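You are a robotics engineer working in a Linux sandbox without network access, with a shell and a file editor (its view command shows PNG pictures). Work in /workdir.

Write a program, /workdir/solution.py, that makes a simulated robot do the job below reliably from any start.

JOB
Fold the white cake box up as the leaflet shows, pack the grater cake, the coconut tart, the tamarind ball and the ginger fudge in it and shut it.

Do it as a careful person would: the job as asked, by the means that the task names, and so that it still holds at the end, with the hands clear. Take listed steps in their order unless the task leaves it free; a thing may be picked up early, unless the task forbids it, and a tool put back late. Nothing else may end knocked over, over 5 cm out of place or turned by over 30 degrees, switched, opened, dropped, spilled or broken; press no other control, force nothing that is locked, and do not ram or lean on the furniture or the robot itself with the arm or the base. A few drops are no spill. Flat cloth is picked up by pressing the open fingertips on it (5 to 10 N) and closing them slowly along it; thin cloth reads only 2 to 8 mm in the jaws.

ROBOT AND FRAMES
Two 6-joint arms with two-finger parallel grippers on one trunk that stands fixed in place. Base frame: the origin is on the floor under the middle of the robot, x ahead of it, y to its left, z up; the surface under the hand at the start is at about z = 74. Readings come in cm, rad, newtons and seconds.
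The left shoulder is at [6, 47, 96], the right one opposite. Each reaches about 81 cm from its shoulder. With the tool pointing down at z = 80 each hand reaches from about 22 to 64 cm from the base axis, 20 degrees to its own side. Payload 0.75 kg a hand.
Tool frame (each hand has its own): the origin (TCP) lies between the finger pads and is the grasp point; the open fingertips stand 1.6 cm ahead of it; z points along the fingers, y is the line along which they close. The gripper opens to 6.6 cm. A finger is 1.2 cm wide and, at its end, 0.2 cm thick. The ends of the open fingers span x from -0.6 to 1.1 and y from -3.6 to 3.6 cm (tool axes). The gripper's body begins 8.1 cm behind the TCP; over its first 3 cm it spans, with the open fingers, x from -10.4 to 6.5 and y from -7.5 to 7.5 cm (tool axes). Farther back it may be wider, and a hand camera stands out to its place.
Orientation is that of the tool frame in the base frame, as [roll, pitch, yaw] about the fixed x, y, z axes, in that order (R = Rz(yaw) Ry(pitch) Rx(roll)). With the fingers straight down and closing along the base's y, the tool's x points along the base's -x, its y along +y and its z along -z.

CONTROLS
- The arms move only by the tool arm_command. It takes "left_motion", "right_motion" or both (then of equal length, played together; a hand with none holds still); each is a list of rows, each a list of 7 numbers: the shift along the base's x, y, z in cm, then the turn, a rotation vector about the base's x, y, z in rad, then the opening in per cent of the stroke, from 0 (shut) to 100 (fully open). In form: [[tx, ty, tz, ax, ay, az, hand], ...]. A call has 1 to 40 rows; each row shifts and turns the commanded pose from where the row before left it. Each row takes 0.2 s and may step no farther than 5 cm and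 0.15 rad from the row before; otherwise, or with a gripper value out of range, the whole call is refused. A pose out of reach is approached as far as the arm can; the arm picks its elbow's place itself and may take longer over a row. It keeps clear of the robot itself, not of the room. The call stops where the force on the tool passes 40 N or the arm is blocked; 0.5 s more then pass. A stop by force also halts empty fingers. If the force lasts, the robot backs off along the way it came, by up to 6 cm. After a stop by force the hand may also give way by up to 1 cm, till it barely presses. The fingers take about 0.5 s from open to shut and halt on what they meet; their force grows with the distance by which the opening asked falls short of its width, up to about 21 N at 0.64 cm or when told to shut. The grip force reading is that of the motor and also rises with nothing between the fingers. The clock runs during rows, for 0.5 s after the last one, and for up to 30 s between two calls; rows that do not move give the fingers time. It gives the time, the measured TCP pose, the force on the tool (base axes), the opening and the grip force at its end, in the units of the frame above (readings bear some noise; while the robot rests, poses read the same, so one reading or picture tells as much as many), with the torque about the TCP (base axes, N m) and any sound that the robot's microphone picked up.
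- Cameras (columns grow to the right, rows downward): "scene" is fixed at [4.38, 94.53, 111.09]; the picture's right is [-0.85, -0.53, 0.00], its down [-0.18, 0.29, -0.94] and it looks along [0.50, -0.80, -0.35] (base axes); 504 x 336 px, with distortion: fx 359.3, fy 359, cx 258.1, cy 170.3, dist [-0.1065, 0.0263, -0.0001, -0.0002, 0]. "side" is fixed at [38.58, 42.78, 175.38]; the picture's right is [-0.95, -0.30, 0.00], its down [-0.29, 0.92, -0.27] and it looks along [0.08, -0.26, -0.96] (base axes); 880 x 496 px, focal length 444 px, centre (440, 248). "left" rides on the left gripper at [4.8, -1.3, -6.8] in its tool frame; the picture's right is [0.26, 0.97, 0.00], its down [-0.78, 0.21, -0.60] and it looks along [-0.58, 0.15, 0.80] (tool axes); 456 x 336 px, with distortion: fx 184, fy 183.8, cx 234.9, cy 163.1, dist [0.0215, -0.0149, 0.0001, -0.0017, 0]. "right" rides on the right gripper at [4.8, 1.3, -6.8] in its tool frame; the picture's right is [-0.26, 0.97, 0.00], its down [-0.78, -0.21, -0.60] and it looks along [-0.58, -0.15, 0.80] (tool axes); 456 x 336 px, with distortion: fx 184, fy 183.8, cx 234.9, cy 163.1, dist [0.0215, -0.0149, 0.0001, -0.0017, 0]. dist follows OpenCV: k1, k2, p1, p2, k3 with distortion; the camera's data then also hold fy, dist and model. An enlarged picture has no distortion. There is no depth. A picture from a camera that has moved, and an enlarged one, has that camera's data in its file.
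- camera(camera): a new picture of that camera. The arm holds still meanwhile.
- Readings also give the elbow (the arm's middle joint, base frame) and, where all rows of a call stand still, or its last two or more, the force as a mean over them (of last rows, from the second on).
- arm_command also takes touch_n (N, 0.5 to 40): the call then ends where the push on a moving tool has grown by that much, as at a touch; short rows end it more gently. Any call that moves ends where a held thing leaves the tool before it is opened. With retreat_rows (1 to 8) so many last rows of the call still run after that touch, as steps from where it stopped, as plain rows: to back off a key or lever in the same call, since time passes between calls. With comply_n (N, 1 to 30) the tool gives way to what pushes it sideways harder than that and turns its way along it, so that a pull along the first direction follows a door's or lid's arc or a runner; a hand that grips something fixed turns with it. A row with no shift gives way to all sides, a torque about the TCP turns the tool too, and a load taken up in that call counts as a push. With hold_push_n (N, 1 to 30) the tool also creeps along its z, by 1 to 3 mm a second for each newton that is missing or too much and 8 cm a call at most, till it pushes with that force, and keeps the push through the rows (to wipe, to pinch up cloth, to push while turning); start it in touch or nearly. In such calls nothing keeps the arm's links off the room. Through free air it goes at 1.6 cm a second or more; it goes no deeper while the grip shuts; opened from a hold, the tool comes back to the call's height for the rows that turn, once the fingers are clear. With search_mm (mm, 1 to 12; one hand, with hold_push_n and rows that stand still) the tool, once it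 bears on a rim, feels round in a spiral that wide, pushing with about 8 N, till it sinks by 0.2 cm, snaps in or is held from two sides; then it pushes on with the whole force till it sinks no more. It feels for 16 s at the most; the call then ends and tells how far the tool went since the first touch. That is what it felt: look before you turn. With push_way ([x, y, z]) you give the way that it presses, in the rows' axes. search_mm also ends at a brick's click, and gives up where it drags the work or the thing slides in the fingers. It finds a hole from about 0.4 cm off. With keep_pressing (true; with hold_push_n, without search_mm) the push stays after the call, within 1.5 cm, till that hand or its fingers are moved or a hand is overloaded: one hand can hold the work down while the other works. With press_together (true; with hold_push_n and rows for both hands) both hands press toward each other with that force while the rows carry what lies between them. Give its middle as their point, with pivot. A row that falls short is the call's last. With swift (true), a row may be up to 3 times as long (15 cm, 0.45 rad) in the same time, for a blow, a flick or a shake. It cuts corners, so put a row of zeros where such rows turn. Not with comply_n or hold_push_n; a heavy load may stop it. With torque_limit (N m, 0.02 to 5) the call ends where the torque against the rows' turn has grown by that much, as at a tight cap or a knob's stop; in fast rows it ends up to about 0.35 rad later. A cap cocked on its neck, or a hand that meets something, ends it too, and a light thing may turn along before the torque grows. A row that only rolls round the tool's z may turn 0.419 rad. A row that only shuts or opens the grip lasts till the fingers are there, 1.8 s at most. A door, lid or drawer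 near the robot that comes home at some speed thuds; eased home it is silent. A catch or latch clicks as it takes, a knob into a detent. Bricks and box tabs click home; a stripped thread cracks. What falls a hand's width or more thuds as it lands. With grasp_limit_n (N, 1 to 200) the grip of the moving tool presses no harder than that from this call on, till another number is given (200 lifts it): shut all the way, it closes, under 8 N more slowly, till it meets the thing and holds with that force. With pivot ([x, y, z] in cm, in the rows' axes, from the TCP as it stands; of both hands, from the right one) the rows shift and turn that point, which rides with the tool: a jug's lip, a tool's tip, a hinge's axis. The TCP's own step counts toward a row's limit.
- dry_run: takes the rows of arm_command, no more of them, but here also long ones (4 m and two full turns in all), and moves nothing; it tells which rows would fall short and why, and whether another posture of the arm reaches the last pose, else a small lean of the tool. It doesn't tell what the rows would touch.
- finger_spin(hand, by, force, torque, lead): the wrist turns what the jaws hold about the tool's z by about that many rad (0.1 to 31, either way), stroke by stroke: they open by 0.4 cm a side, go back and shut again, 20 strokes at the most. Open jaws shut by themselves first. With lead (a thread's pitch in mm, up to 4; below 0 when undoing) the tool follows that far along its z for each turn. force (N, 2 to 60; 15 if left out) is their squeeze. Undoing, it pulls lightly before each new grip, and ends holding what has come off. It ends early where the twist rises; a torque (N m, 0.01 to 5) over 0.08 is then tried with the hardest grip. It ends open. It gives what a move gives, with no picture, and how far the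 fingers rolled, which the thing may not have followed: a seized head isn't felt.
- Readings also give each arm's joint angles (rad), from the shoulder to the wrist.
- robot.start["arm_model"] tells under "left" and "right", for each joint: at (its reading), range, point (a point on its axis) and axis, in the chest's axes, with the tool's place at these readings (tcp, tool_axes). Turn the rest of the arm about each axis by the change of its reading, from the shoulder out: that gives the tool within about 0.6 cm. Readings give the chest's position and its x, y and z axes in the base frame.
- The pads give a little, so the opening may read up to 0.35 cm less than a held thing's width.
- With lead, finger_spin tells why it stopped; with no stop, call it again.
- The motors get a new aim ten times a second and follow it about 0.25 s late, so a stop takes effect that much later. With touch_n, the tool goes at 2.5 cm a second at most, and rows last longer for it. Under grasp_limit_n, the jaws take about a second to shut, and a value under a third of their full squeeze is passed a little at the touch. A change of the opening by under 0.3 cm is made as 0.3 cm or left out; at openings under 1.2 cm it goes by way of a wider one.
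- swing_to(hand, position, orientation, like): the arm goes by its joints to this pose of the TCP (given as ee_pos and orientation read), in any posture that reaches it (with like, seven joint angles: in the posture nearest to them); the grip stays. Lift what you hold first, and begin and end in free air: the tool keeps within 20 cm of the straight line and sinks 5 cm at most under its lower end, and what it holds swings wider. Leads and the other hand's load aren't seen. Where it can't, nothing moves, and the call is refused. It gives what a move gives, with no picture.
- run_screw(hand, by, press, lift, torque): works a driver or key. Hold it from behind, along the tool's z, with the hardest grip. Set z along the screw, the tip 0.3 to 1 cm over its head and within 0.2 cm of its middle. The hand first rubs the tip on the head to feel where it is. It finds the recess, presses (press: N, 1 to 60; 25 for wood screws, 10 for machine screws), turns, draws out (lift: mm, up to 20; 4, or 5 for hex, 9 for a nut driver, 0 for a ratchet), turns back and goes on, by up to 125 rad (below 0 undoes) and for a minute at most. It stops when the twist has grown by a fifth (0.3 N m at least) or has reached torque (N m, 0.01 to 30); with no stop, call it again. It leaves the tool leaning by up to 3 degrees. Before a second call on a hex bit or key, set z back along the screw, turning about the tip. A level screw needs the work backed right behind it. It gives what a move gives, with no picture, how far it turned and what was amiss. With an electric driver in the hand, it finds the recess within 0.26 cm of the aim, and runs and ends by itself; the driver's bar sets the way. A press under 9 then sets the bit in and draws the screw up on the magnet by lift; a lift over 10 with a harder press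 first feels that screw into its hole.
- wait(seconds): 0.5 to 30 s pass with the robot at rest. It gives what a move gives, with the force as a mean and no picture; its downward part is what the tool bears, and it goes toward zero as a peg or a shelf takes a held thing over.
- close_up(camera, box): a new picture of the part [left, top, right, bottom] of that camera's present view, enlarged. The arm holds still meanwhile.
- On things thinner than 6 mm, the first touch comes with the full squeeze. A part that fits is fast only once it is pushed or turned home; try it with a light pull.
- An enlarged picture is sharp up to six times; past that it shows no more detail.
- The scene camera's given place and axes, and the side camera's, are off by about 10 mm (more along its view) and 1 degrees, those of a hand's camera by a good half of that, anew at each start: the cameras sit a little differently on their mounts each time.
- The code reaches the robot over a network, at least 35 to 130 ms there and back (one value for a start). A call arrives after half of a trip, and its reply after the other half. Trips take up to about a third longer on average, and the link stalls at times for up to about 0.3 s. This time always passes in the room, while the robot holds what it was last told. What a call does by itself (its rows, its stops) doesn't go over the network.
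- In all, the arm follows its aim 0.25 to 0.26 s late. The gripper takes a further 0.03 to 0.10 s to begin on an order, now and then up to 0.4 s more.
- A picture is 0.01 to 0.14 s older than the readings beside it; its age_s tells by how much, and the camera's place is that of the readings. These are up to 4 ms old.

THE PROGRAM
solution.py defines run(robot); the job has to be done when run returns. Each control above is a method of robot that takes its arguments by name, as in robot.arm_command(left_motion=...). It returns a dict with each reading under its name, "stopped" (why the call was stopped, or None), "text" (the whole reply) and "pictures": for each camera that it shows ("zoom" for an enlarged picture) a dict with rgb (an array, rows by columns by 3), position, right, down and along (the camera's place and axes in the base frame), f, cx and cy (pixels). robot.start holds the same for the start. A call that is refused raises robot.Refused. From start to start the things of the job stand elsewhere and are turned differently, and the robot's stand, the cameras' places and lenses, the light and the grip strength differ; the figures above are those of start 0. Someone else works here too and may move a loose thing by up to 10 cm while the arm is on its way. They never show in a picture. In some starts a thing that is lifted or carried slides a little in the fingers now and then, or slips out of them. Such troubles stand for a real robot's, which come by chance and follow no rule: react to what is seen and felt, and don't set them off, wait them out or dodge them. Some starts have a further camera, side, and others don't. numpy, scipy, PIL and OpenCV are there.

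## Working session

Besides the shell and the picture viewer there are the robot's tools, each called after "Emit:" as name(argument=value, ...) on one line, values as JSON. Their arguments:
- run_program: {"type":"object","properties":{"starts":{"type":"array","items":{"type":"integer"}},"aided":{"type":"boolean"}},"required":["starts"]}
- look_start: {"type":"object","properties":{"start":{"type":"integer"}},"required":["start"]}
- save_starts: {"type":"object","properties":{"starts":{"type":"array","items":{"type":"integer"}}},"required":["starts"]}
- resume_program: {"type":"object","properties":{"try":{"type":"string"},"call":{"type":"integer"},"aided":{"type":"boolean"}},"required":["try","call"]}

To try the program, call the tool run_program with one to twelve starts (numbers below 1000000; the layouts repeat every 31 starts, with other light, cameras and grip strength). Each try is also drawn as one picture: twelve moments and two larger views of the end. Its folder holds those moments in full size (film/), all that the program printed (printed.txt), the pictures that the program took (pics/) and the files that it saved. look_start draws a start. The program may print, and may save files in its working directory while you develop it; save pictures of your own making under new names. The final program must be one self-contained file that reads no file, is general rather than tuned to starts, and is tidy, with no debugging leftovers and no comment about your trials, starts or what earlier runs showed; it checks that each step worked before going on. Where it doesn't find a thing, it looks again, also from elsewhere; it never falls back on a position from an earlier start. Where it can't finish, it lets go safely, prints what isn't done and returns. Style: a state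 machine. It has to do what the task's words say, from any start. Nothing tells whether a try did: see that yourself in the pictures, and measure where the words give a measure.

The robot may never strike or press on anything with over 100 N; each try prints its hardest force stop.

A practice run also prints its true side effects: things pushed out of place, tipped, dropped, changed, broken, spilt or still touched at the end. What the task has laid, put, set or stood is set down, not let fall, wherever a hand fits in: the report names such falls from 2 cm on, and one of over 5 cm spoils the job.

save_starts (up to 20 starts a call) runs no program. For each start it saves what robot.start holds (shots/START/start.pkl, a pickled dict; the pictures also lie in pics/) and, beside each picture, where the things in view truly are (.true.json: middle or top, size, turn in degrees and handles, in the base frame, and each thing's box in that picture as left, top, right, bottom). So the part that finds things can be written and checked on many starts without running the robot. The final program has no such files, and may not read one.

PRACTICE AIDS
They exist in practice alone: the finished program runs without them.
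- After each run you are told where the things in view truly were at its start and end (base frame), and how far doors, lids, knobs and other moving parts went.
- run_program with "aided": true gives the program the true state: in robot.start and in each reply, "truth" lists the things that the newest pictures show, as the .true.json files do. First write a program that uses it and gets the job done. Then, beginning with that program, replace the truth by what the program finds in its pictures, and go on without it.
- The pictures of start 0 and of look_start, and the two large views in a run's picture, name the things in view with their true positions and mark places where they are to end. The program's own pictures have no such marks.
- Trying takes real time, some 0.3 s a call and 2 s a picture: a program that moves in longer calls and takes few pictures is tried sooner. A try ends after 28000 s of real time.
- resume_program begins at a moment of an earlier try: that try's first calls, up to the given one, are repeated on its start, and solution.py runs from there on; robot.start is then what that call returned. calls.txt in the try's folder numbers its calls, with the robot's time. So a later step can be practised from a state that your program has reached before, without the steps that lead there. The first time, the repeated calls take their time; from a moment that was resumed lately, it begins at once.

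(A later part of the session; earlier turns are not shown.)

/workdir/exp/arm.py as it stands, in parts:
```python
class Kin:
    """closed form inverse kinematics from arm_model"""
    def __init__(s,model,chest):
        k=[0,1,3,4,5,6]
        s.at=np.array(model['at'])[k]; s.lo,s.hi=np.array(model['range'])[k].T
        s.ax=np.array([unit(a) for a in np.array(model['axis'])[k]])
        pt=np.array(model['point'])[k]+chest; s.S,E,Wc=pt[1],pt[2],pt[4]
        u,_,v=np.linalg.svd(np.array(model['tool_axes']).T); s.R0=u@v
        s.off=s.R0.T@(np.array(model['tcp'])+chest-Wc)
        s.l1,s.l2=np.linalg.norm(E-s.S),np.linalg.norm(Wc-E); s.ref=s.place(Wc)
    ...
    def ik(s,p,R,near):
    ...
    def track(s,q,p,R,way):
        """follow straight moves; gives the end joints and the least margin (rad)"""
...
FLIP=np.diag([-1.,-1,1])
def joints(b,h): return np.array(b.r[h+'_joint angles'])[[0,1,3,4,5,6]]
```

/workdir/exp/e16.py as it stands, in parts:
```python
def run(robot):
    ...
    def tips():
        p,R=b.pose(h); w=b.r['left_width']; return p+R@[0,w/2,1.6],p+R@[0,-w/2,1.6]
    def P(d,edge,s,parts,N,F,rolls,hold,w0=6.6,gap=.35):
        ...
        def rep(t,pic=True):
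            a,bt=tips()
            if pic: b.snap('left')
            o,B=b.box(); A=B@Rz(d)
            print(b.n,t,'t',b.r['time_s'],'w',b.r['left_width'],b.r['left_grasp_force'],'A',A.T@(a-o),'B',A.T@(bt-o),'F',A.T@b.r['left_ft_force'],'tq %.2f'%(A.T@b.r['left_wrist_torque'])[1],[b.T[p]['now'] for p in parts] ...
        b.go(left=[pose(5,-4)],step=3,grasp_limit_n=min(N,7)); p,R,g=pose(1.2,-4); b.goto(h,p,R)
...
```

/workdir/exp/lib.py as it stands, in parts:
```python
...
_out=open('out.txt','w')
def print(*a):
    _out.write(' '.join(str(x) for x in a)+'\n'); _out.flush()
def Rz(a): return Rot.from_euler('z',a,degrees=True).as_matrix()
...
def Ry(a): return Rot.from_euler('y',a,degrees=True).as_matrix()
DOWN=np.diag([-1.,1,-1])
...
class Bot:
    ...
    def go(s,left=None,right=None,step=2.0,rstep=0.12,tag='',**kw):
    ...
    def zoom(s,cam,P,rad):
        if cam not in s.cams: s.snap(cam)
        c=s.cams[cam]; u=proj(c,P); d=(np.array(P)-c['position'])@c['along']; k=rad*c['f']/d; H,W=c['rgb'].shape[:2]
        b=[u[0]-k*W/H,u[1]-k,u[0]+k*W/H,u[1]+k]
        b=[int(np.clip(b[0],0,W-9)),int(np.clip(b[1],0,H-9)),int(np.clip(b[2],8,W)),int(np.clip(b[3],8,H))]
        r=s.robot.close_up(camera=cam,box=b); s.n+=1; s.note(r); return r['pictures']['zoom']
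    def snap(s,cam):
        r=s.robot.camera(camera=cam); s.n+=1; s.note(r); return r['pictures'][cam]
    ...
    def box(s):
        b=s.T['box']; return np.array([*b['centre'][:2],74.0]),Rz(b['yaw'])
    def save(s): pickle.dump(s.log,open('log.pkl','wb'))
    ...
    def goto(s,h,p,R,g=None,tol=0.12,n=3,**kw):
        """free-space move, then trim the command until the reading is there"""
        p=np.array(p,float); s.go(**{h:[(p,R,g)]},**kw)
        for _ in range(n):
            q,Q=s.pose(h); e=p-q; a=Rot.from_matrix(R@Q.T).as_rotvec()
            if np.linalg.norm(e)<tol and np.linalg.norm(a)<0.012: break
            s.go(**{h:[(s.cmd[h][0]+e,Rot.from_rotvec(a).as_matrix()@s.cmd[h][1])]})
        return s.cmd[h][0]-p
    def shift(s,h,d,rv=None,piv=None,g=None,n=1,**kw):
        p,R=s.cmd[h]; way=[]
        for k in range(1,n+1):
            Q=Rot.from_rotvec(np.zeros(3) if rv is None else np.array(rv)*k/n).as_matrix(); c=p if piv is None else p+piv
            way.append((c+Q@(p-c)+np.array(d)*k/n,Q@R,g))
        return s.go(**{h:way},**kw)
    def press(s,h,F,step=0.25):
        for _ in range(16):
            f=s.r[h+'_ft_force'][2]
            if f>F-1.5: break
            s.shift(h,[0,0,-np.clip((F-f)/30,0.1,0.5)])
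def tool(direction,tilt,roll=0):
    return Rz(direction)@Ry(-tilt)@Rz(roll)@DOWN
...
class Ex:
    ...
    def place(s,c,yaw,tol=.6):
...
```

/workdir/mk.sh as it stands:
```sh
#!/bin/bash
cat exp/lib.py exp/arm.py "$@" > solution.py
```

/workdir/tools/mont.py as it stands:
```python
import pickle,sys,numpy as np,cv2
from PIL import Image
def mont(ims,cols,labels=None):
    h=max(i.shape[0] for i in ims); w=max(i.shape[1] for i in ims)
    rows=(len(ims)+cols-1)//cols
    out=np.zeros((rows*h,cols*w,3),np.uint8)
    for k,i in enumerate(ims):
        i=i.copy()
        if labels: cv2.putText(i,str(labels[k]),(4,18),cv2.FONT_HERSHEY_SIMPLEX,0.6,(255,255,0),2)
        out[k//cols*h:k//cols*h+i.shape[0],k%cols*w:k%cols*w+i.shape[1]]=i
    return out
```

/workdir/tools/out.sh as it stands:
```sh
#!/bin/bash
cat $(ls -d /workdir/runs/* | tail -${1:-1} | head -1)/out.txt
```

View /workdir/start0/pics/000_side.png

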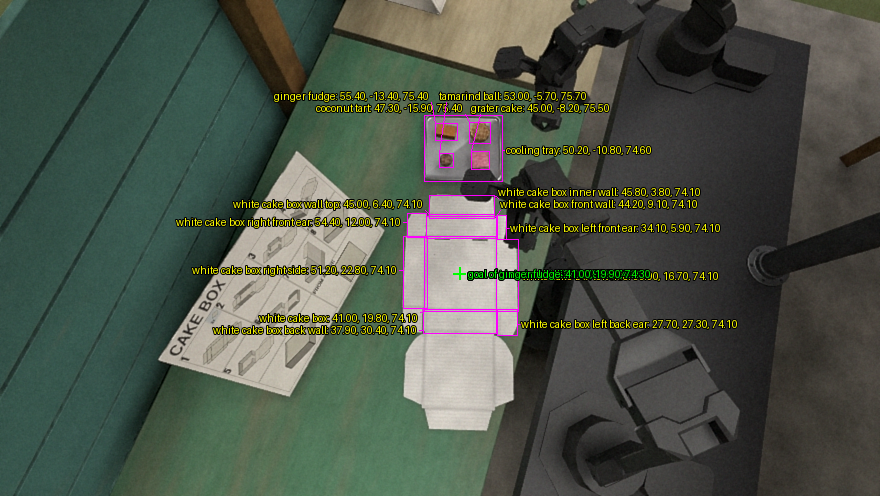

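Emit:
resume_program(try="028_start0", call=113, aided=true)

```text
start 0: the program ran to its end; ended at 234 s after 46 calls; force stops 0; side effects: sweet box roll is still touched; picture: runs/029_start0/film.png
truly, at the start (base frame, cm): white cake box middle [41.0, 19.8, 74.1], turned 17.0 degrees; grater cake middle [45.0, -8.2, 75.5], turned -69.0 degrees; white cake box inside top [41.0, 19.9, 74.3], turned 17.0 degrees; coconut tart middle [47.3, -15.9, 75.4], turned -73.0 degrees; tamarind ball middle [53.0, -5.7, 75.7], turned -73.0 degrees; ginger fudge middle [55.4, -13.4, 75.4], turned 7.0 degrees; white cake box left side middle [30.9, 16.7, 74.1], turned to 0.0 degrees (shut 90.0, open 0.0); white cake box left front ear middle [34.1, 5.9, 74.1], turned to -0.0 degrees (shut 90.0, open 0.0); white cake box front wall middle [44.2, 9.1, 74.1], turned to -0.0 degrees (shut 90.0, open 0.0); white cake box wall top middle [45.0, 6.4, 74.1], turned to -0.0 degrees (shut 90.0, open 0.0); white cake box left back ear middle [27.7, 27.3, 74.1], turned to 0.0 degrees (shut 90.0, open 0.0); cooling tray middle [50.2, -10.8, 74.6], turned -73.0 degrees; white cake box inner wall middle [45.8, 3.8, 74.1], turned to 0.0 degrees (shut 90.0, open 0.0); white cake box back wall middle [37.9, 30.4, 74.1], turned to -0.0 degrees (shut 90.0, open 0.0); white cake box right side middle [51.2, 22.8, 74.1], turned to 0.0 degrees (shut 90.0, open 0.0); white cake box right front ear middle [54.4, 12.0, 74.1], turned to -0.0 degrees (shut 90.0, open 0.0)
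truly, at the end (base frame, cm): white cake box middle [40.1, 23.3, 74.5], turned 19.0 degrees; grater cake middle [45.0, -8.2, 75.5], turned -69.0 degrees; white cake box inside top [40.0, 23.4, 74.7], turned 19.0 degrees; coconut tart middle [47.3, -15.9, 75.4], turned -73.0 degrees; tamarind ball middle [53.0, -5.7, 75.7], turned -73.0 degrees; ginger fudge middle [55.4, -13.4, 75.4], turned 7.0 degrees; white cake box inner wall middle [45.4, 7.6, 75.1], turned to 20.1 degrees (shut 90.0, open 0.0); white cake box wall top middle [44.6, 10.1, 74.4], turned to -2.7 degrees (shut 90.0, open 0.0); white cake box front wall middle [43.7, 12.7, 74.5], turned to -1.3 degrees (shut 90.0, open 0.0); white cake box right front ear middle [53.7, 16.0, 74.2], turned to 0.1 degrees (shut 90.0, open 0.0); white cake box left front ear middle [33.7, 9.2, 74.9], turned to 0.2 degrees (shut 90.0, open 0.0); white cake box right side middle [50.1, 26.7, 74.2], turned to 0.2 degrees (shut 90.0, open 0.0); white cake box left side middle [30.0, 19.9, 74.9], turned to 0.2 degrees (shut 90.0, open 0.0); cooling tray middle [50.2, -10.8, 74.6], turned -73.0 degrees; white cake box back wall middle [36.5, 33.8, 74.5], turned to -0.2 degrees (shut 90.0, open 0.0); white cake box right back ear middle [46.6, 37.2, 74.2], turned to 0.2 degrees (shut 90.0, open 0.0)
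truly, parts that move: white cake box left side turns from 90 (shut) to 0 (open) degrees: 0 at the start, 0 to 13.9 on the way, 0.2 at the end; white cake box left front ear turns from 90 (shut) to 0 (open) degrees: -0 at the start, -0 to 0.2 on the way, 0.2 at the end; white cake box front wall turns from 90 (shut) to 0 (open) degrees: -0 at the start, -1.3 to 0.2 on the way, -1.3 at the end; white cake box wall top turns from 90 (shut) to 0 (open) degrees: -0 at the start, -2.7 to 8.9 on the way, -2.7 at the end; white cake box left back ear turns from 90 (shut) to 0 (open) degrees: 0 at the start, 0 to 0.3 on the way, 0.3 at the end; white cake box inner wall turns from 90 (shut) to 0 (open) degrees: 0 at the start, 0 to 47.5 on the way, 20.1 at the end; white cake box back wall turns from 90 (shut) to 0 (open) degrees: -0 at the start, -0.2 to 0.2 on the way, -0.2 at the end; white cake box right side turns from 90 (shut) to 0 (open) degrees: 0 at the start, 0 to 0.2 on the way, 0.2 at the end
```

```bash
cd /workdir && tools/out.sh
```

```text
12 pressed t 207.2 w 6.6 0.1 A [-13.    -0.09   0.27] B [-19.59  -0.12  -0.08] F [-1.37 -1.05 16.9 ] tq -1.01 [3.0, 0.3, -0.1]
13 shut t 213.5 w 6.19 5.8 A [-12.97  -0.11   0.27] B [-19.15  -0.14  -0.05] F [ 3.46  0.72 15.8 ] tq -0.78 [3.1, 0.5, -0.1]
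15 0 t 214.5 w 6.15 10.0 A [-13.04  -0.13   0.28] B [-19.19  -0.16   0.11] F [-8.58 -3.44 17.8 ] tq -1.13 [4.6, 0.8, -0.1]
17 1 t 215.5 w 6.15 10.3 A [-12.95   0.07   0.23] B [-19.1    0.17   0.39] F [-6.17 -3.15 18.1 ] tq -1.14 [6.9, 2.5, -0.1]
19 2 t 216.5 w 6.12 9.6 A [-12.99   0.02   0.21] B [-19.09   0.11   0.72] F [-6.15 -2.42 17.2 ] tq -1.12 [9.1, 4.4, -0.1]
21 3 t 218.4 w 4.93 9.4 A [-14.15   0.15   0.22] B [-19.02   0.23   0.98] F [-7.53 -3.12 11.6 ] tq -0.48 [11.5, 4.8, -0.2]
23 4 t 219.5 w 4.93 9.9 A [-14.14   0.2    0.23] B [-18.97   0.29   1.22] F [-8.98 -4.02 16.2 ] tq -0.82 [14.8, 4.5, -0.2]
25 5 t 220.5 w 4.93 9.5 A [-14.14   0.24   0.22] B [-18.91   0.34   1.44] F [-7.5  -3.98 16.2 ] tq -0.88 [17.0, 5.2, -0.2]
27 6 t 221.5 w 4.9 9.3 A [-14.17   0.28   0.21] B [-18.85   0.4    1.65] F [-4.06 -2.15 17.1 ] tq -0.92 [18.8, 6.5, -0.2]
29 7 t 222.6 w 4.9 8.5 A [-14.2    0.35   0.16] B [-18.79   0.46   1.88] F [-4.07 -1.52 17.8 ] tq -0.92 [20.9, 7.7, -0.2]
31 8 t 224.1 w 4.9 10.0 A [-14.12   0.29   0.17] B [-18.58   0.39   2.22] F [-2.93 -1.26 16.2 ] tq -0.77 [24.1, 8.9, -0.2]
33 9 t 225.1 w 4.86 10.3 A [-14.16   0.33   0.15] B [-18.42   0.42   2.48] F [-3.69 -1.32 15.6 ] tq -0.76 [28.3, 8.9, -0.2]
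35 10 t 226.1 w 4.83 9.8 A [-14.13   0.78   0.15] B [-18.19   0.94   2.76] F [-2.59  0.15 14.9 ] tq -0.64 [32.8, 8.9, -0.2]
37 11 t 227.7 w 4.79 10.1 A [-14.15   0.84   0.13] B [-17.96   1.     3.02] F [-3.55 -0.47 13.8 ] tq -0.43 [37.7, 8.9, -0.2]
39 12 t 229.2 w 4.39 9.6 A [-14.58   0.9    0.17] B [-17.89   1.05   3.05] F [-1.27  2.45 13.6 ] tq -0.46 [41.0, 4.0, -0.2]
41 13 t 230.3 w 4.39 9.4 A [-14.54   0.94   0.18] B [-17.65   1.08   3.28] F [-1.3   2.99 12.6 ] tq -0.38 [43.3, 5.7, -0.2]
43 14 t 231.4 w 4.39 8.7 A [-14.54   1.     0.13] B [-17.41   1.14   3.46] F [-2.58  1.73 12.2 ] tq -0.49 [47.5, 5.7, -0.2]
46 end t 233.5 w 6.56 p [ -1.  -15.5   3.8] F [8.8, -5.9, -7.4] [40.1, 23.3, 74.5] 19.0 2 {'inner wall': 20, 'wall top': -3}
[20.1, -2.6, -1.3]
```

```bash
cd /workdir && tail -5 runs/029_start0/calls.txt && cat > exp/e17.py <<'EOF'
def run(robot):
    e=Ex(robot,'left'); b=e.b; h='left'; W=e.W
    def tips():
        p,R=b.pose(h); w=b.r['left_width']; return p+R@[0,w/2,1.6],p+R@[0,-w/2,1.6]
    def P(d,hinge,L,s,parts,N,F,rmax=50,tmax=150,dt=8):
        """flap lies toward -x of the frame turned by d; its hinge is at -hinge"""
        b.snap('side'); e.o,e.B=b.box(); A=e.B@Rz(d); o=e.o
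        th0=np.radians(sum(b.T[p]['now'] for p in parts)); a=6.25-L*np.cos(th0); dep=L*np.sin(th0)+.2
        def pose(z,tilt,w):
            R=A@Ry(tilt)@Rz(-90)@DOWN
            return (o+A@[-hinge+a,s,z]-R@[0,w/2,1.6],R,w/6.6*100)
        def rep(t,pic=True):
            at,bt=tips()
            if pic: b.snap('left')
            o,B=b.box(); A=B@Rz(d)
            print(b.n,t,'t',b.r['time_s'],'w',b.r['left_width'],b.r['left_grasp_force'],'A',A.T@(at-o),'B',A.T@(bt-o),'F',A.T@b.r['left_ft_force'],[b.T[p]['now'] for p in parts],b.T['box']['tilt'])
        b.go(left=[pose(7,0,6.6)],step=3,grasp_limit_n=min(N,7)); p,R,g=pose(1.3,0,6.6); b.goto(h,p,R)
        b.press(h,F); rep('pressed',0)
        b.go(left=[(None,None,85,1),(None,None,85,3)]); rep('shut')
        r0,w0=0,b.r['left_width']
        for t in np.arange(np.degrees(th0)+dt,tmax+.1,dt):
            u,z=a+L*np.cos(np.radians(t)),L*np.sin(np.radians(t))+.2; c=np.hypot(u,z)
            if c<dep+.1: break
            r=np.degrees(np.arctan2(z,u)-np.arcsin(dep/c)); w=np.sqrt(c*c-dep*dep)
            if r>rmax: break
            f=b.r['left_ft_force']; y=b.cmd[h][1][:,1]
            b.shift(h,y*(w0-w)/2+[0,0,np.clip((f[2]-F)/40,-.2,.2)],A@[0,np.radians(r-r0),0],tips()[0]-b.pose(h)[0],n=3,g=max(0,w-.7)/6.6*100,grasp_limit_n=N); rep('%d r%.0f w%.2f'%(t,r,w))
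            r0,w0=r,w
            if b.r['left_grasp_force']<1 or b.r['stopped']: break
        b.go(left=[(None,None,100,4)]); b.shift(h,-b.cmd[h][1][:,2]*2+[0,0,6]); e.rep('end'); print([b.T[p]['now'] for p in parts])
    b.shift(h,[0,0,4])
    parts=['inner wall','wall top']
    P(90,13.9,4.95,0,parts,9,14)
    P(90,13.9,4.95,0,parts,9,14)
    P(90,13.9,4.95,0,parts,12,14)
    b.save()
EOF
./mk.sh exp/e17.py
```

```text
155 231.4 s arm_command
156 231.4 s camera
157 232.6 s arm_command
158 233.5 s arm_command
159 233.6 s close_up
```

Emit:
resume_program(try="029_start0", call=159, aided=true)

```text
start 0: the program ran to its end; ended at 308 s after 85 calls; force stops 0; side effects: sweet box front is still touched; sweet box roll is still touched; picture: runs/030_start0/film.png
truly, at the start (base frame, cm): white cake box middle [41.0, 19.8, 74.1], turned 17.0 degrees; grater cake middle [45.0, -8.2, 75.5], turned -69.0 degrees; white cake box inside top [41.0, 19.9, 74.3], turned 17.0 degrees; coconut tart middle [47.3, -15.9, 75.4], turned -73.0 degrees; tamarind ball middle [53.0, -5.7, 75.7], turned -73.0 degrees; ginger fudge middle [55.4, -13.4, 75.4], turned 7.0 degrees; white cake box left side middle [30.9, 16.7, 74.1], turned to 0.0 degrees (shut 90.0, open 0.0); white cake box left front ear middle [34.1, 5.9, 74.1], turned to -0.0 degrees (shut 90.0, open 0.0); white cake box front wall middle [44.2, 9.1, 74.1], turned to -0.0 degrees (shut 90.0, open 0.0); white cake box wall top middle [45.0, 6.4, 74.1], turned to -0.0 degrees (shut 90.0, open 0.0); white cake box left back ear middle [27.7, 27.3, 74.1], turned to 0.0 degrees (shut 90.0, open 0.0); cooling tray middle [50.2, -10.8, 74.6], turned -73.0 degrees; white cake box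 inner wall middle [45.8, 3.8, 74.1], turned to 0.0 degrees (shut 90.0, open 0.0); white cake box back wall middle [37.9, 30.4, 74.1], turned to -0.0 degrees (shut 90.0, open 0.0); white cake box right side middle [51.2, 22.8, 74.1], turned to 0.0 degrees (shut 90.0, open 0.0); white cake box right front ear middle [54.4, 12.0, 74.1], turned to -0.0 degrees (shut 90.0, open 0.0)
truly, at the end (base frame, cm): white cake box middle [37.5, 27.2, 77.5], turned 23.0 degrees; grater cake middle [45.0, -8.2, 75.5], turned -69.0 degrees; white cake box inside top [37.5, 27.4, 77.6], turned 23.0 degrees; coconut tart middle [47.3, -15.9, 75.4], turned -73.0 degrees; tamarind ball middle [53.0, -5.7, 75.7], turned -73.0 degrees; ginger fudge middle [55.4, -13.4, 75.4], turned 7.0 degrees; white cake box inner wall middle [44.0, 12.2, 80.0], turned to 23.1 degrees (shut 90.0, open 0.0); white cake box wall top middle [43.0, 14.5, 78.9], turned to -0.8 degrees (shut 90.0, open 0.0); white cake box front wall middle [41.9, 17.0, 78.6], turned to -1.1 degrees (shut 90.0, open 0.0); white cake box right front ear middle [51.7, 21.1, 78.5], turned to 0.1 degrees (shut 90.0, open 0.0); white cake box left front ear middle [32.2, 12.8, 78.9], turned to 0.1 degrees (shut 90.0, open 0.0); white cake box right side middle [47.3, 31.4, 77.3], turned to 0.1 degrees (shut 90.0, open 0.0); white cake box left side middle [27.8, 23.1, 77.7], turned to 0.1 degrees (shut 90.0, open 0.0); cooling tray middle [50.2, -10.8, 74.6], turned -73.0 degrees; white cake box back wall middle [33.2, 37.4, 76.3], turned to 0.2 degrees (shut 90.0, open 0.0); white cake box right back ear middle [43.0, 41.5, 76.1], turned to 0.1 degrees (shut 90.0, open 0.0)
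truly, parts that move: white cake box left side turns from 90 (shut) to 0 (open) degrees: 0 at the start, 0 to 0.2 on the way, 0.1 at the end; white cake box left front ear turns from 90 (shut) to 0 (open) degrees: -0 at the start, -0 to 0.2 on the way, 0.1 at the end; white cake box front wall turns from 90 (shut) to 0 (open) degrees: -0 at the start, -3.1 to 0.1 on the way, -1.1 at the end; white cake box wall top turns from 90 (shut) to 0 (open) degrees: -0 at the start, -5.3 to 12.1 on the way, -0.8 at the end; white cake box left back ear turns from 90 (shut) to 0 (open) degrees: 0 at the start, 0 to 0.3 on the way, 0.1 at the end; white cake box inner wall turns from 90 (shut) to 0 (open) degrees: 0 at the start, 0 to 50 on the way, 23.1 at the end; white cake box back wall turns from 90 (shut) to 0 (open) degrees: -0 at the start, -0.2 to 0.2 on the way, 0.2 at the end; white cake box right side turns from 90 (shut) to 0 (open) degrees: 0 at the start, 0 to 0.2 on the way, 0.1 at the end
```

```bash
cd /workdir && tools/out.sh
```

```text
16 pressed t 246.2 w 6.6 0.1 A [-13.8   -0.57   0.26] B [-20.4   -0.45   0.36] F [ 8.2   3.83 13.1 ] [19.8, 0.2] 0
18 shut t 248.2 w 5.64 2.2 A [-13.84  -0.58   0.26] B [-19.48  -0.49   0.34] F [15.19  6.07 13.4 ] [19.8, 0.4] 0
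20 22 r6 w6.22 t 249.5 w 5.68 2.2 A [-13.82  -0.36   0.23] B [-19.46  -0.19   0.91] F [-5.94 -3.18 15.8 ] [19.8, 0.6] 0
22 30 r12 w6.16 t 250.7 w 5.41 0.4 A [-13.85  -0.23   0.21] B [-19.11  -0.05   1.43] F [-4.13 -3.77 14.2 ] [19.8, 0.6] 0
25 end t 253.5 w 6.6 p [ -0.3 -15.6   7.1] F [-2.2, 1.1, -4.8] [39.1, 23.4, 74.2] 21.0 0 {'inner wall': 20}
[19.8, 0.6]
38 pressed t 263.8 w 6.6 0.0 A [-12.56   0.07   0.25] B [-19.16   0.01   0.29] F [ 6.82  3.81 14.3 ] [18.3, 0.1] 0
40 shut t 269.9 w 6.32 5.7 A [-12.58   0.     0.27] B [-18.9   -0.06   0.33] F [ 2.3  1.8 14.1] [18.7, 0.4] 0
42 28 r6 w6.20 t 271.2 w 6.09 5.1 A [-12.64   0.     0.25] B [-18.69  -0.05   0.93] F [-7.16 -3.57 14.2 ] [25.8, 2.3] 0
44 36 r12 w6.12 t 272.4 w 5.64 2.5 A [-13.02   0.08   0.21] B [-18.53   0.06   1.41] F [-7.27 -3.31 12.2 ] [30.2, 5.0] 0
46 44 r18 w6.02 t 273.6 w 5.54 3.7 A [-13.04   0.17   0.2 ] B [-18.3    0.16   1.96] F [-6.29 -1.87 14.1 ] [36.3, 6.9] 0
48 52 r24 w5.89 t 274.8 w 5.3 1.2 A [-13.21   0.3    0.18] B [-18.03   0.28   2.37] F [-4.68 -1.31 12.4 ] [40.2, 9.5] 0
50 60 r29 w5.75 t 276.8 w 4.9 0.1 A [-13.48   0.34   0.19] B [-17.7    0.31   2.69] F [-5.76  0.07  8.3 ] [20.4, 0.2] 0
53 end t 279.8 w 6.6 p [ -0.3 -14.2   8.3] F [7.9, -7.5, -5.3] [38.8, 24.3, 74.2] 21.0 0 {'inner wall': 20}
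[20.4, 0.5]
66 pressed t 290.5 w 6.6 0.1 A [-12.51   0.15   0.28] B [-19.11   0.13   0.24] F [ 7.37  1.89 14.3 ] [17.4, 0.0] 0
68 shut t 296.7 w 6.43 5.8 A [-12.46   0.21   0.26] B [-18.89   0.17   0.24] F [11.18  5.13 13.1 ] [17.6, 0.3] 0
70 28 r6 w6.19 t 297.9 w 5.68 5.2 A [-13.1    0.15   0.24] B [-18.74   0.18   0.84] F [-6.98 -3.11 14.7 ] [25.0, 2.1] 0
72 36 r12 w6.11 t 299.1 w 5.61 3.7 A [-13.12   0.24   0.21] B [-18.61   0.29   1.38] F [-5.41 -2.1  14.4 ] [30.2, 4.6] 0
74 44 r18 w6.01 t 300.3 w 5.51 4.2 A [-13.15   0.32   0.2 ] B [-18.4    0.36   1.87] F [-4.96 -1.2  15.7 ] [35.6, 6.6] 0
76 52 r23 w5.88 t 301.6 w 5.27 1.6 A [-13.34   0.42   0.18] B [-18.16   0.48   2.29] F [-6.19 -1.05 11.4 ] [39.7, 9.2] 0
78 60 r29 w5.73 t 302.8 w 5.03 1.6 A [-13.52   0.55   0.14] B [-17.89   0.6    2.64] F [-6.47 -0.94 10.9 ] [44.1, 10.7] 0
80 68 r35 w5.56 t 304.2 w 4.79 1.9 A [-14.11   0.95   0.2 ] B [-17.97   1.08   3.03] F [-7.84 -1.25  1.2 ] [45.5, 10.4] 0
82 76 r41 w5.38 t 305.6 w 4.66 0.1 A [-14.02   0.89   0.12] B [-17.47   0.99   3.24] F [-3.34  1.35  8.2 ] [50.0, 12.1] 0
85 end t 308.4 w 6.56 p [ -0.7 -15.3   8.1] F [7.8, -6.5, -6.5] [37.5, 27.2, 77.5] 23.0 6 {'inner wall': 23}
[23.1, -0.8]
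```

```bash
cd /workdir && cat > tools/reach.py <<'EOF'
import pickle,os,sys
os.chdir('/tmp')
exec(open('/workdir/exp/lib.py').read().replace("def print(*a):","def _p(*a):")); exec(open('/workdir/exp/arm.py').read())
st=pickle.load(open('/workdir/shots/0/start.pkl','rb'))
K=Kin(st['arm_model']['left'],np.array(st['chest position']))
q0=np.array(st['left_joint angles'])[[0,1,3,4,5,6]]
def maxlean(p,d):
    """tool points toward direction d (deg) ; fingers close in the lean plane"""
    best=0
    for roll in (90,-90):
        R0=tool(d,0,roll); q,_=K.ik(p,R0,q0*[1,1,1,0,1,0]); m=0
        if abs(q[5])>3: continue
        for t in range(0,61,3):
            q,s=K.ik(p,tool(d,t,roll),q)
            if min((q-K.lo).min(),(K.hi-q).min(),s/15,abs(q[4])-.1)<.06: break
            m=t
        best=max(best,m)
    return best
for d in (0,180,20,200,-20,160,90,270):
    print('pointing',d)
    for y in (50,40,30,20,10):
        print(y,[maxlean(np.array([x,y,77.]),d) for x in range(28,62,4)])
EOF
python3 tools/reach.py; cat tools/edges.py | head -30
```

```text
pointing 0
50 [9, 12, 15, 15, 18, 21, 24, 27, 33]
40 [9, 12, 15, 18, 21, 24, 27, 30, 33]
30 [60, 60, 60, 60, 60, 60, 60, 60, 60]
20 [60, 60, 60, 60, 60, 60, 60, 60, 0]
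10 [60, 60, 60, 60, 60, 60, 60, 0, 0]
pointing 180
50 [60, 60, 60, 60, 60, 48, 36, 24, 15]
40 [60, 60, 60, 60, 57, 48, 36, 24, 12]
30 [60, 60, 60, 60, 51, 42, 30, 18, 6]
20 [60, 60, 60, 51, 39, 30, 18, 6, 0]
10 [60, 54, 45, 33, 21, 12, 0, 0, 0]
pointing 20
50 [9, 12, 15, 18, 24, 60, 60, 60, 60]
40 [60, 60, 60, 60, 60, 60, 60, 60, 60]
30 [60, 60, 60, 60, 60, 60, 60, 60, 60]
20 [60, 60, 60, 60, 60, 60, 60, 60, 0]
10 [60, 60, 60, 60, 60, 60, 60, 0, 0]
pointing 200
50 [60, 60, 60, 60, 60, 48, 36, 27, 15]
40 [60, 60, 60, 60, 60, 51, 39, 27, 15]
30 [60, 60, 60, 60, 60, 48, 33, 21, 9]
20 [60, 60, 60, 60, 51, 36, 24, 9, 0]
10 [60, 60, 57, 45, 33, 18, 0, 0, 0]
pointing -20
50 [60, 60, 60, 60, 60, 60, 60, 60, 60]
40 [9, 12, 15, 18, 21, 24, 27, 60, 60]
30 [15, 15, 18, 18, 21, 24, 27, 30, 33]
20 [60, 60, 60, 60, 60, 60, 33, 36, 0]
10 [60, 60, 60, 60, 60, 60, 60, 0, 0]
pointing 160
50 [60, 60, 60, 60, 60, 51, 39, 27, 15]
40 [60, 60, 60, 60, 57, 48, 36, 24, 12]
30 [60, 60, 60, 60, 48, 39, 27, 18, 6]
20 [60, 60, 54, 45, 36, 27, 15, 6, 0]
10 [54, 45, 36, 27, 18, 9, 0, 0, 0]
pointing 90
50 [60, 60, 60, 60, 60, 60, 60, 60, 57]
40 [60, 60, 60, 60, 60, 60, 60, 60, 42]
30 [60, 60, 60, 60, 60, 60, 51, 39, 18]
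20 [60, 60, 60, 57, 48, 39, 27, 12, 0]
10 [51, 45, 39, 30, 24, 12, 0, 0, 0]
pointing 270
50 [60, 60, 60, 60, 60, 60, 60, 60, 48]
40 [60, 60, 60, 60, 60, 60, 60, 60, 60]
30 [60, 60, 60, 60, 60, 60, 60, 60, 60]
20 [60, 60, 60, 60, 60, 60, 60, 60, 0]
10 [60, 60, 60, 60, 60, 60, 60, 0, 0]
import sys; sys.path.insert(0,'/workdir/tools')
from topview import *
from mont import mont
ims=[]
for i in range(31):
    s=pickle.load(open(f'/workdir/shots/{i}/start.pkl','rb'))
    out=[]
    for cam in('side','scene','left','right'):
        c=s['pictures'][cam]
        X,Y=np.meshgrid(np.arange(5,45,.25),np.arange(-35,80,1.),indexing='ij')
        u=proj(c,np.stack([X,Y,0*X+74],-1)).astype('f4')
        im=cv2.remap(c['rgb'],u[...,0],u[...,1],cv2.INTER_LINEAR).astype(float)+1
        g=(im[...,1]/im[...,0]>1.2)&(im[...,1]>25)&(im[...,1]>im[...,2])
        cnt=g.sum(1); k=np.argmax(cnt>=6)
        out.append((cam,5+k*.25 if cnt.max()>=6 else None,np.round(c['position'][0])))
    print(i,out)
```

```bash
cd /workdir && cat > exp/ops.py <<'EOF'
FL={ # name: (frame turn, hinge distance, length, place along the hinge, truth parts)
 'Ls':(0,8.15,4.9,0,['left side']),'Rs':(180,8.15,4.9,0,['right side']),
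 'Lw':(0,7.66,4.1,23,['left lid wing']),'Rw':(180,7.66,4.1,-23,['right lid wing']),
 'flap':(270,29.86,3.97,0,['lid flap','lid']),'inner':(90,13.9,4.97,0,['inner wall','wall top']),
 'Lfe':(90,8.33,5.94,10.3,['left front ear']),'Rfe':(90,8.33,5.94,-10.3,['right front ear']),
 'Lbe':(270,8.33,5.59,-10.3,['left back ear']),'Rbe':(270,8.33,5.59,10.3,['right back ear'])}
class Op(Ex):
    def __init__(s,robot):
        Ex.__init__(s,robot,'left'); st=robot.start
        if 'arm_model' not in st: st=MODEL
        s.K=Kin(st['arm_model']['left'],np.array(st['chest position']))
    def look(s):
        s.b.snap('side'); s.o,s.B=s.b.box()
    def pick(s,Rs,p):
        """the finger order (1 or FLIP) that keeps the wrist best inside its range along the poses Rs"""
        b=s.b; q0=joints(b,'left'); p0,R0=b.pose('left'); out=[]
        for F in (np.eye(3),FLIP):
            q,_=s.K.ik(p,Rs[0]@F,q0*[1,1,1,0,1,0]); q1,m=s.K.track(q,p,Rs[0]@F,[(p,R@F) for R in Rs])
            out.append((min(m,.3)-.01*abs(q[5]-q0[5]),F,q))
        return max(out,key=lambda x:x[0])
    def fly(s,p,R,g,q):
        """to a pose above the work, turning the wrist the way that keeps it in range"""
        b=s.b; p0,R0=b.cmd['left']; q0=joints(b,'left'); way=[]
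        if abs(q[5]-q0[5])>2:
            best=None
            for t in (1,-1):
                rv=Rot.from_matrix(R@R0.T).as_rotvec(); a=np.linalg.norm(rv)
                M=Rot.from_rotvec(rv/2 if t>0 else rv/a*(a-2*np.pi)/2).as_matrix()@R0
                w=[((p0+p)/2,M,g),(p,R,g)]; q1,m=s.K.track(q0,p0,R0,w)
                if best is None or m>best[0]: best=(m,w)
            way=best[1]
        else: way=[(p,R,g)]
        b.go(left=way,step=3.5,rstep=.14)
    def lift(s,name,N,F,r0=-4,r1=22,rows=8,w0=6.6,gap=.3,hold=None,r2=45,drag=0,pic=False):
        b=s.b; h='left'; d,hinge,L,y,parts=FL[name]; s.look(); A=s.B@Rz(d); o=s.o
        rot=lambda t:A@Ry(t)@Rz(-90)@DOWN
        at=o+A@[-hinge-L-gap+w0,y,0]
        m,Fl,q=s.pick([rot(r0),rot(r2)],at+[0,0,2]); sg=Fl[1,1]
        def pose(z,t): R=rot(t); return at+[0,0,z]-R@[0,w0/2,1.6],R@Fl
        def tips():
            p,R=b.pose(h); w=b.r['left_width']; return p+R@[0,sg*w/2,1.6],p+R@[0,-sg*w/2,1.6]
        def rep(t,pic=True):
            a,bt=tips()
            if pic: b.snap('left')
            o,B=b.box(); A=B@Rz(d); a=A.T@(a-o); bt=A.T@(bt-o)
            print(' ',b.n,t,'w',b.r['left_width'],b.r['left_grasp_force'],'A %.2f %.2f B %.2f %.2f'%(a[0]+hinge,a[2],bt[0]+hinge,bt[2]),'F',(A.T@b.r['left_ft_force']).round(),[b.T[p]['now'] for p in parts if p in b.seen or not pic])
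        print(name,'N',N,'F',F,'r0',r0,'hold',hold,'drag',drag,'margin %.2f'%m)
        s.fly(*pose(7,r0),w0/6.6*100,q); b.goto(h,*pose(1.2,r0),grasp_limit_n=7)
        b.press(h,F); b.go(left=[(None,None,0,1),(None,None,0,3)]); rep('shut',0)
        if pic: b.zoom('left',tips()[1],1.5)
        kw=dict(hold_push_n=hold) if hold else {}
        b.shift(h,A@[drag,0,0],A@[0,np.radians(r1-r0),0],tips()[0]-b.pose(h)[0],n=rows,grasp_limit_n=N,**kw); rep('rolled')
        if pic: b.zoom('left',tips()[1],1.5)
        ok=parts[0] in b.seen and b.T[parts[0]]['now']>5; r=r1
        if ok and r2>r1:
            b.shift(h,[0,0,0],A@[0,np.radians(r2-r1),0],tips()[0]-b.pose(h)[0],n=6,grasp_limit_n=min(N,8)); rep('more'); r=r2
        b.shift(h,[0,0,.3],A@[0,np.radians(-r*.7),0],tips()[0]-b.pose(h)[0],n=5,g=100)
        b.shift(h,A@[-1,0,1.5]); b.shift(h,[0,0,6],n=2); s.look()
        t=b.T[parts[0]]['now']; print('  set',[b.T[p]['now'] for p in parts],b.T['box']['centre'],b.T['box']['yaw'])
        return t
EOF
python3 - <<'EOF'
import pickle,json,numpy as np
st=pickle.load(open('/workdir/shots/0/start.pkl','rb'))
m={'arm_model':st['arm_model'],'chest position':st['chest position']}
open('/workdir/exp/model0.py','w').write('MODEL='+json.dumps(m,default=lambda a:np.asarray(a).tolist())+'\n')
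EOF
cat mk.sh
cat > mk.sh <<'EOF'
#!/bin/bash
cd /workdir && cat exp/lib.py exp/arm.py exp/model0.py exp/ops.py "$@" > solution.py && python3 -m py_compile solution.py
EOF
cat > exp/e18.py <<'EOF'
def run(robot):
    e=Op(robot); b=e.b
    e.place((44,28),20)
    for name in ('Ls','Rs','Lw','Rw','flap','inner'):
        for kw in (dict(N=11,F=16),dict(N=14,F=20),dict(N=16,F=18,hold=12)):
            if e.lift(name,**kw)>2: break
    b.save()
EOF
./mk.sh exp/e18.py
```

```text
#!/bin/bash
cat exp/lib.py exp/arm.py "$@" > solution.py
```

Emit:
run_program(starts=[0], aided=true)

```text
start 0: the program crashed; ended at 0 s after 0 calls; force stops 0; side effects: none; picture: runs/031_start0/film.png
truly, at the start (base frame, cm): white cake box middle [41.0, 19.8, 74.1], turned 17.0 degrees; grater cake middle [45.0, -8.2, 75.5], turned -69.0 degrees; white cake box inside top [41.0, 19.9, 74.3], turned 17.0 degrees; coconut tart middle [47.3, -15.9, 75.4], turned -73.0 degrees; tamarind ball middle [53.0, -5.7, 75.7], turned -73.0 degrees; ginger fudge middle [55.4, -13.4, 75.4], turned 7.0 degrees; white cake box left side middle [30.9, 16.7, 74.1], turned to 0.0 degrees (shut 90.0, open 0.0); white cake box left front ear middle [34.1, 5.9, 74.1], turned to -0.0 degrees (shut 90.0, open 0.0); white cake box front wall middle [44.2, 9.1, 74.1], turned to -0.0 degrees (shut 90.0, open 0.0); white cake box wall top middle [45.0, 6.4, 74.1], turned to -0.0 degrees (shut 90.0, open 0.0); white cake box left back ear middle [27.7, 27.3, 74.1], turned to 0.0 degrees (shut 90.0, open 0.0); cooling tray middle [50.2, -10.8, 74.6], turned -73.0 degrees; white cake box inner wall middle [45.8, 3.8, 74.1], turned to 0.0 degrees (shut 90.0, open 0.0); white cake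 box back wall middle [37.9, 30.4, 74.1], turned to -0.0 degrees (shut 90.0, open 0.0); white cake box right side middle [51.2, 22.8, 74.1], turned to 0.0 degrees (shut 90.0, open 0.0); white cake box right front ear middle [54.4, 12.0, 74.1], turned to -0.0 degrees (shut 90.0, open 0.0)
truly, at the end (base frame, cm): white cake box middle [41.0, 19.8, 74.1], turned 17.0 degrees; grater cake middle [45.0, -8.2, 75.5], turned -69.0 degrees; white cake box inside top [41.0, 19.9, 74.3], turned 17.0 degrees; coconut tart middle [47.3, -15.9, 75.4], turned -73.0 degrees; tamarind ball middle [53.0, -5.7, 75.7], turned -73.0 degrees; ginger fudge middle [55.4, -13.4, 75.4], turned 7.0 degrees; white cake box left side middle [30.9, 16.7, 74.1], turned to 0.0 degrees (shut 90.0, open 0.0); white cake box left front ear middle [34.1, 5.9, 74.1], turned to -0.0 degrees (shut 90.0, open 0.0); white cake box front wall middle [44.2, 9.1, 74.1], turned to -0.0 degrees (shut 90.0, open 0.0); white cake box wall top middle [45.0, 6.4, 74.1], turned to -0.0 degrees (shut 90.0, open 0.0); white cake box left back ear middle [27.7, 27.3, 74.1], turned to 0.0 degrees (shut 90.0, open 0.0); cooling tray middle [50.2, -10.8, 74.6], turned -73.0 degrees; white cake box inner wall middle [45.8, 3.8, 74.1], turned to 0.0 degrees (shut 90.0, open 0.0); white cake box back wall middle [37.9, 30.4, 74.1], turned to -0.0 degrees (shut 90.0, open 0.0); white cake box right side middle [51.2, 22.8, 74.1], turned to 0.0 degrees (shut 90.0, open 0.0); white cake box right front ear middle [54.4, 12.0, 74.1], turned to -0.0 degrees (shut 90.0, open 0.0)
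truly, parts that move: white cake box left side turns from 90 (shut) to 0 (open) degrees: 0 at the start, 0 to 0 on the way, 0 at the end; white cake box left front ear turns from 90 (shut) to 0 (open) degrees: -0 at the start, -0 to -0 on the way, -0 at the end; white cake box front wall turns from 90 (shut) to 0 (open) degrees: -0 at the start, -0 to -0 on the way, -0 at the end; white cake box wall top turns from 90 (shut) to 0 (open) degrees: -0 at the start, -0 to -0 on the way, -0 at the end; white cake box left back ear turns from 90 (shut) to 0 (open) degrees: 0 at the start, 0 to 0 on the way, 0 at the end; white cake box inner wall turns from 90 (shut) to 0 (open) degrees: 0 at the start, 0 to 0 on the way, 0 at the end; white cake box back wall turns from 90 (shut) to 0 (open) degrees: -0 at the start, -0 to -0 on the way, -0 at the end; white cake box right side turns from 90 (shut) to 0 (open) degrees: 0 at the start, 0 to 0 on the way, 0 at the end
ine 74, in <module>
          ~~~~~~~~~~~~~~^^^^^^^^^^^^^^^
  File "<frozen runpy>", line 294, in run_path
  File "<frozen runpy>", line 98, in _run_module_code
  File "<frozen runpy>", line 88, in _run_code
  File "solution.py", line 163, in <module>
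    MODEL={"arm_model": {"left": {"at": [0.90007, 0.27611, 0.0, 1.44339, 0.00209, 1.43501, 0.8985], "range": [[-3.05433, 3.05433], [-1.81514, 1.22173], [0.0, 0.0], [0.03491, 3.10669], [-3.05433, 3.05433], [-1.8326, 2.19911], [-3.05433, 3.05433]], "point": [[6.0, 47.0, -4.8], [6.0, 47.0, 0.0], [6.0, 47.0, 0.0], [14.64, 36.11, 27.24], [26.94, 20.61, 24.28], [33.09, 12.86, 22.8], [32.99, 12.96, 12.32]], "axis": [[0.0, 0.0, -1.0], [0.7834, 0.6216, 0.0], [0.0, 0.0, 0.0], [0.7834, 0.6216, 0.0], [-0.6147, 0.7747, 0.1481], [0.7832, 0.6218, -0.002], [0.0096, -0.0089, 0.9999]], "slides": [false, false, false, false, false, false, false], "tcp": [32.9, 13.04, 2.82], "tool_axes": [[-1.0, 0.0005, 0.0089], [0.0006, 1.0, 0.0089], [-0.0089, 0.0089, -0.9999]]}, "right": {"at": [0.92572, 0.39026, 0.0, 1.2617, 0.00017, 1.50098, 0.92363], "range": [[-3.05433, 3.05433], [-1.81514, 1.22173], [0.0, 0.0], [0.03491, 3.10669], [-3.05433, 3.05433], [-1.8326, 2.19911], [-3.05433, 3.05433]], "point": [[6.0, -47.0, -4.81], [6.0, -47.0, 0.0], [6.0, -47.0, 0.0], [16.17, -33.48, 25.48], [28.16, -17.55, 23.86], [34.15, -9.59, 23.05], [34.08, -9.68, 12.57]], "axis": [[0.0, 0.0, 1.0], [-0.799, 0.6013, 0.0], [0.0, 0.0, 0.0], [-0.799, 0.6013, 0.0], [0.5993, 0.7964, -0.081], [-0.799, 0.6013, 0.0002], [-0.007, -0.009, -0.9999]], "slides": [false, false, false, false, false, false, false], "tcp": [34.02, -9.77, 3.07], "tool_axes": [[-1.0, -0.0013, 0.0062], [-0.0014, 1.0, -0.0089], [-0.0062, -0.0089, -0.9999]]}}, "chest position": [0.01, -0.01, 95.98]}
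                                                                                                                                                                                                                                                                                                                                                                                                                                                                                                                                                                                                          ^^^^^
NameError: name 'false' is not defined. Did you mean: 'False'?
```

```bash
cd /workdir && tools/out.sh
```

```text
(no output)
```

```bash
cd /workdir && sed -i 's/false/False/g' exp/model0.py && ./mk.sh exp/e18.py && (cd /tmp && python3 -c "import runpy; runpy.run_path('/workdir/solution.py'); print('ok')")
```

```text
ok
```

Emit:
run_program(starts=[0], aided=true)

```text
start 0: the program ran to its end; ended at 410 s after 352 calls; force stops 3, the hardest at 54 N; side effects: none; picture: runs/032_start0/film.png
truly, at the start (base frame, cm): white cake box middle [41.0, 19.8, 74.1], turned 17.0 degrees; grater cake middle [45.0, -8.2, 75.5], turned -69.0 degrees; white cake box inside top [41.0, 19.9, 74.3], turned 17.0 degrees; coconut tart middle [47.3, -15.9, 75.4], turned -73.0 degrees; tamarind ball middle [53.0, -5.7, 75.7], turned -73.0 degrees; ginger fudge middle [55.4, -13.4, 75.4], turned 7.0 degrees; white cake box left side middle [30.9, 16.7, 74.1], turned to 0.0 degrees (shut 90.0, open 0.0); white cake box left front ear middle [34.1, 5.9, 74.1], turned to -0.0 degrees (shut 90.0, open 0.0); white cake box front wall middle [44.2, 9.1, 74.1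], turned to -0.0 degrees (shut 90.0, open 0.0); white cake box wall top middle [45.0, 6.4, 74.1], turned to -0.0 degrees (shut 90.0, open 0.0); white cake box left back ear middle [27.7, 27.3, 74.1], turned to 0.0 degrees (shut 90.0, open 0.0); cooling tray middle [50.2, -10.8, 74.6], turned -73.0 degrees; white cake box inner wall middle [45.8, 3.8, 74.1], turned to 0.0 degrees (shut 90.0, open 0.0); white cake box back wall middle [37.9, 30.4, 74.1], turned to -0.0 degrees (shut 90.0, open 0.0); white cake box right side middle [51.2, 22.8, 74.1], turned to 0.0 degrees (shut 90.0, open 0.0); white cake box right front ear middle [54.4, 12.0, 74.1], turned to -0.0 degrees (shut 90.0, open 0.0)
truly, at the end (base frame, cm): white cake box middle [41.1, 29.1, 74.2], turned 29.0 degrees; grater cake middle [45.0, -8.2, 75.5], turned -69.0 degrees; white cake box inside top [41.0, 29.2, 74.3], turned 29.0 degrees; coconut tart middle [47.3, -15.9, 75.4], turned -73.0 degrees; tamarind ball middle [53.0, -5.7, 75.7], turned -73.0 degrees; ginger fudge middle [55.4, -13.4, 75.4], turned 7.0 degrees; white cake box inner wall middle [49.3, 14.6, 74.2], turned to 0.6 degrees (shut 90.0, open 0.0); white cake box wall top middle [47.9, 17.0, 74.2], turned to -0.4 degrees (shut 90.0, open 0.0); white cake box front wall middle [46.6, 19.4, 74.2], turned to 0.0 degrees (shut 90.0, open 0.0); white cake box left front ear middle [37.4, 14.1, 74.2], turned to 0.1 degrees (shut 90.0, open 0.0); white cake box right front ear middle [55.9, 24.5, 74.2], turned to 0.2 degrees (shut 90.0, open 0.0); white cake box left side middle [31.9, 23.9, 74.2], turned to 0.2 degrees (shut 90.0, open 0.0); white cake box right side middle [50.4, 34.3, 74.2], turned to 0.3 degrees (shut 90.0,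 open 0.0); cooling tray middle [50.2, -10.8, 74.6], turned -73.0 degrees; white cake box back wall middle [35.7, 38.8, 74.1], turned to 0.0 degrees (shut 90.0, open 0.0); white cake box left back ear middle [26.5, 33.6, 74.2], turned to 0.2 degrees (shut 90.0, open 0.0)
truly, parts that move: white cake box left side turns from 90 (shut) to 0 (open) degrees: 0 at the start, 0 to 0.4 on the way, 0.2 at the end; white cake box left front ear turns from 90 (shut) to 0 (open) degrees: -0 at the start, -0 to 0.5 on the way, 0.1 at the end; white cake box front wall turns from 90 (shut) to 0 (open) degrees: -0 at the start, -0.1 to 0.2 on the way, 0 at the end; white cake box wall top turns from 90 (shut) to 0 (open) degrees: -0 at the start, -0.4 to 0.2 on the way, -0.4 at the end; white cake box left back ear turns from 90 (shut) to 0 (open) degrees: 0 at the start, 0 to 0.7 on the way, 0.2 at the end; white cake box inner wall turns from 90 (shut) to 0 (open) degrees: 0 at the start, 0 to 0.6 on the way, 0.6 at the end; white cake box back wall turns from 90 (shut) to 0 (open) degrees: -0 at the start, -0.1 to -0 on the way, 0 at the end; white cake box right side turns from 90 (shut) to 0 (open) degrees: 0 at the start, 0 to 0.3 on the way, 0.3 at the end
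```

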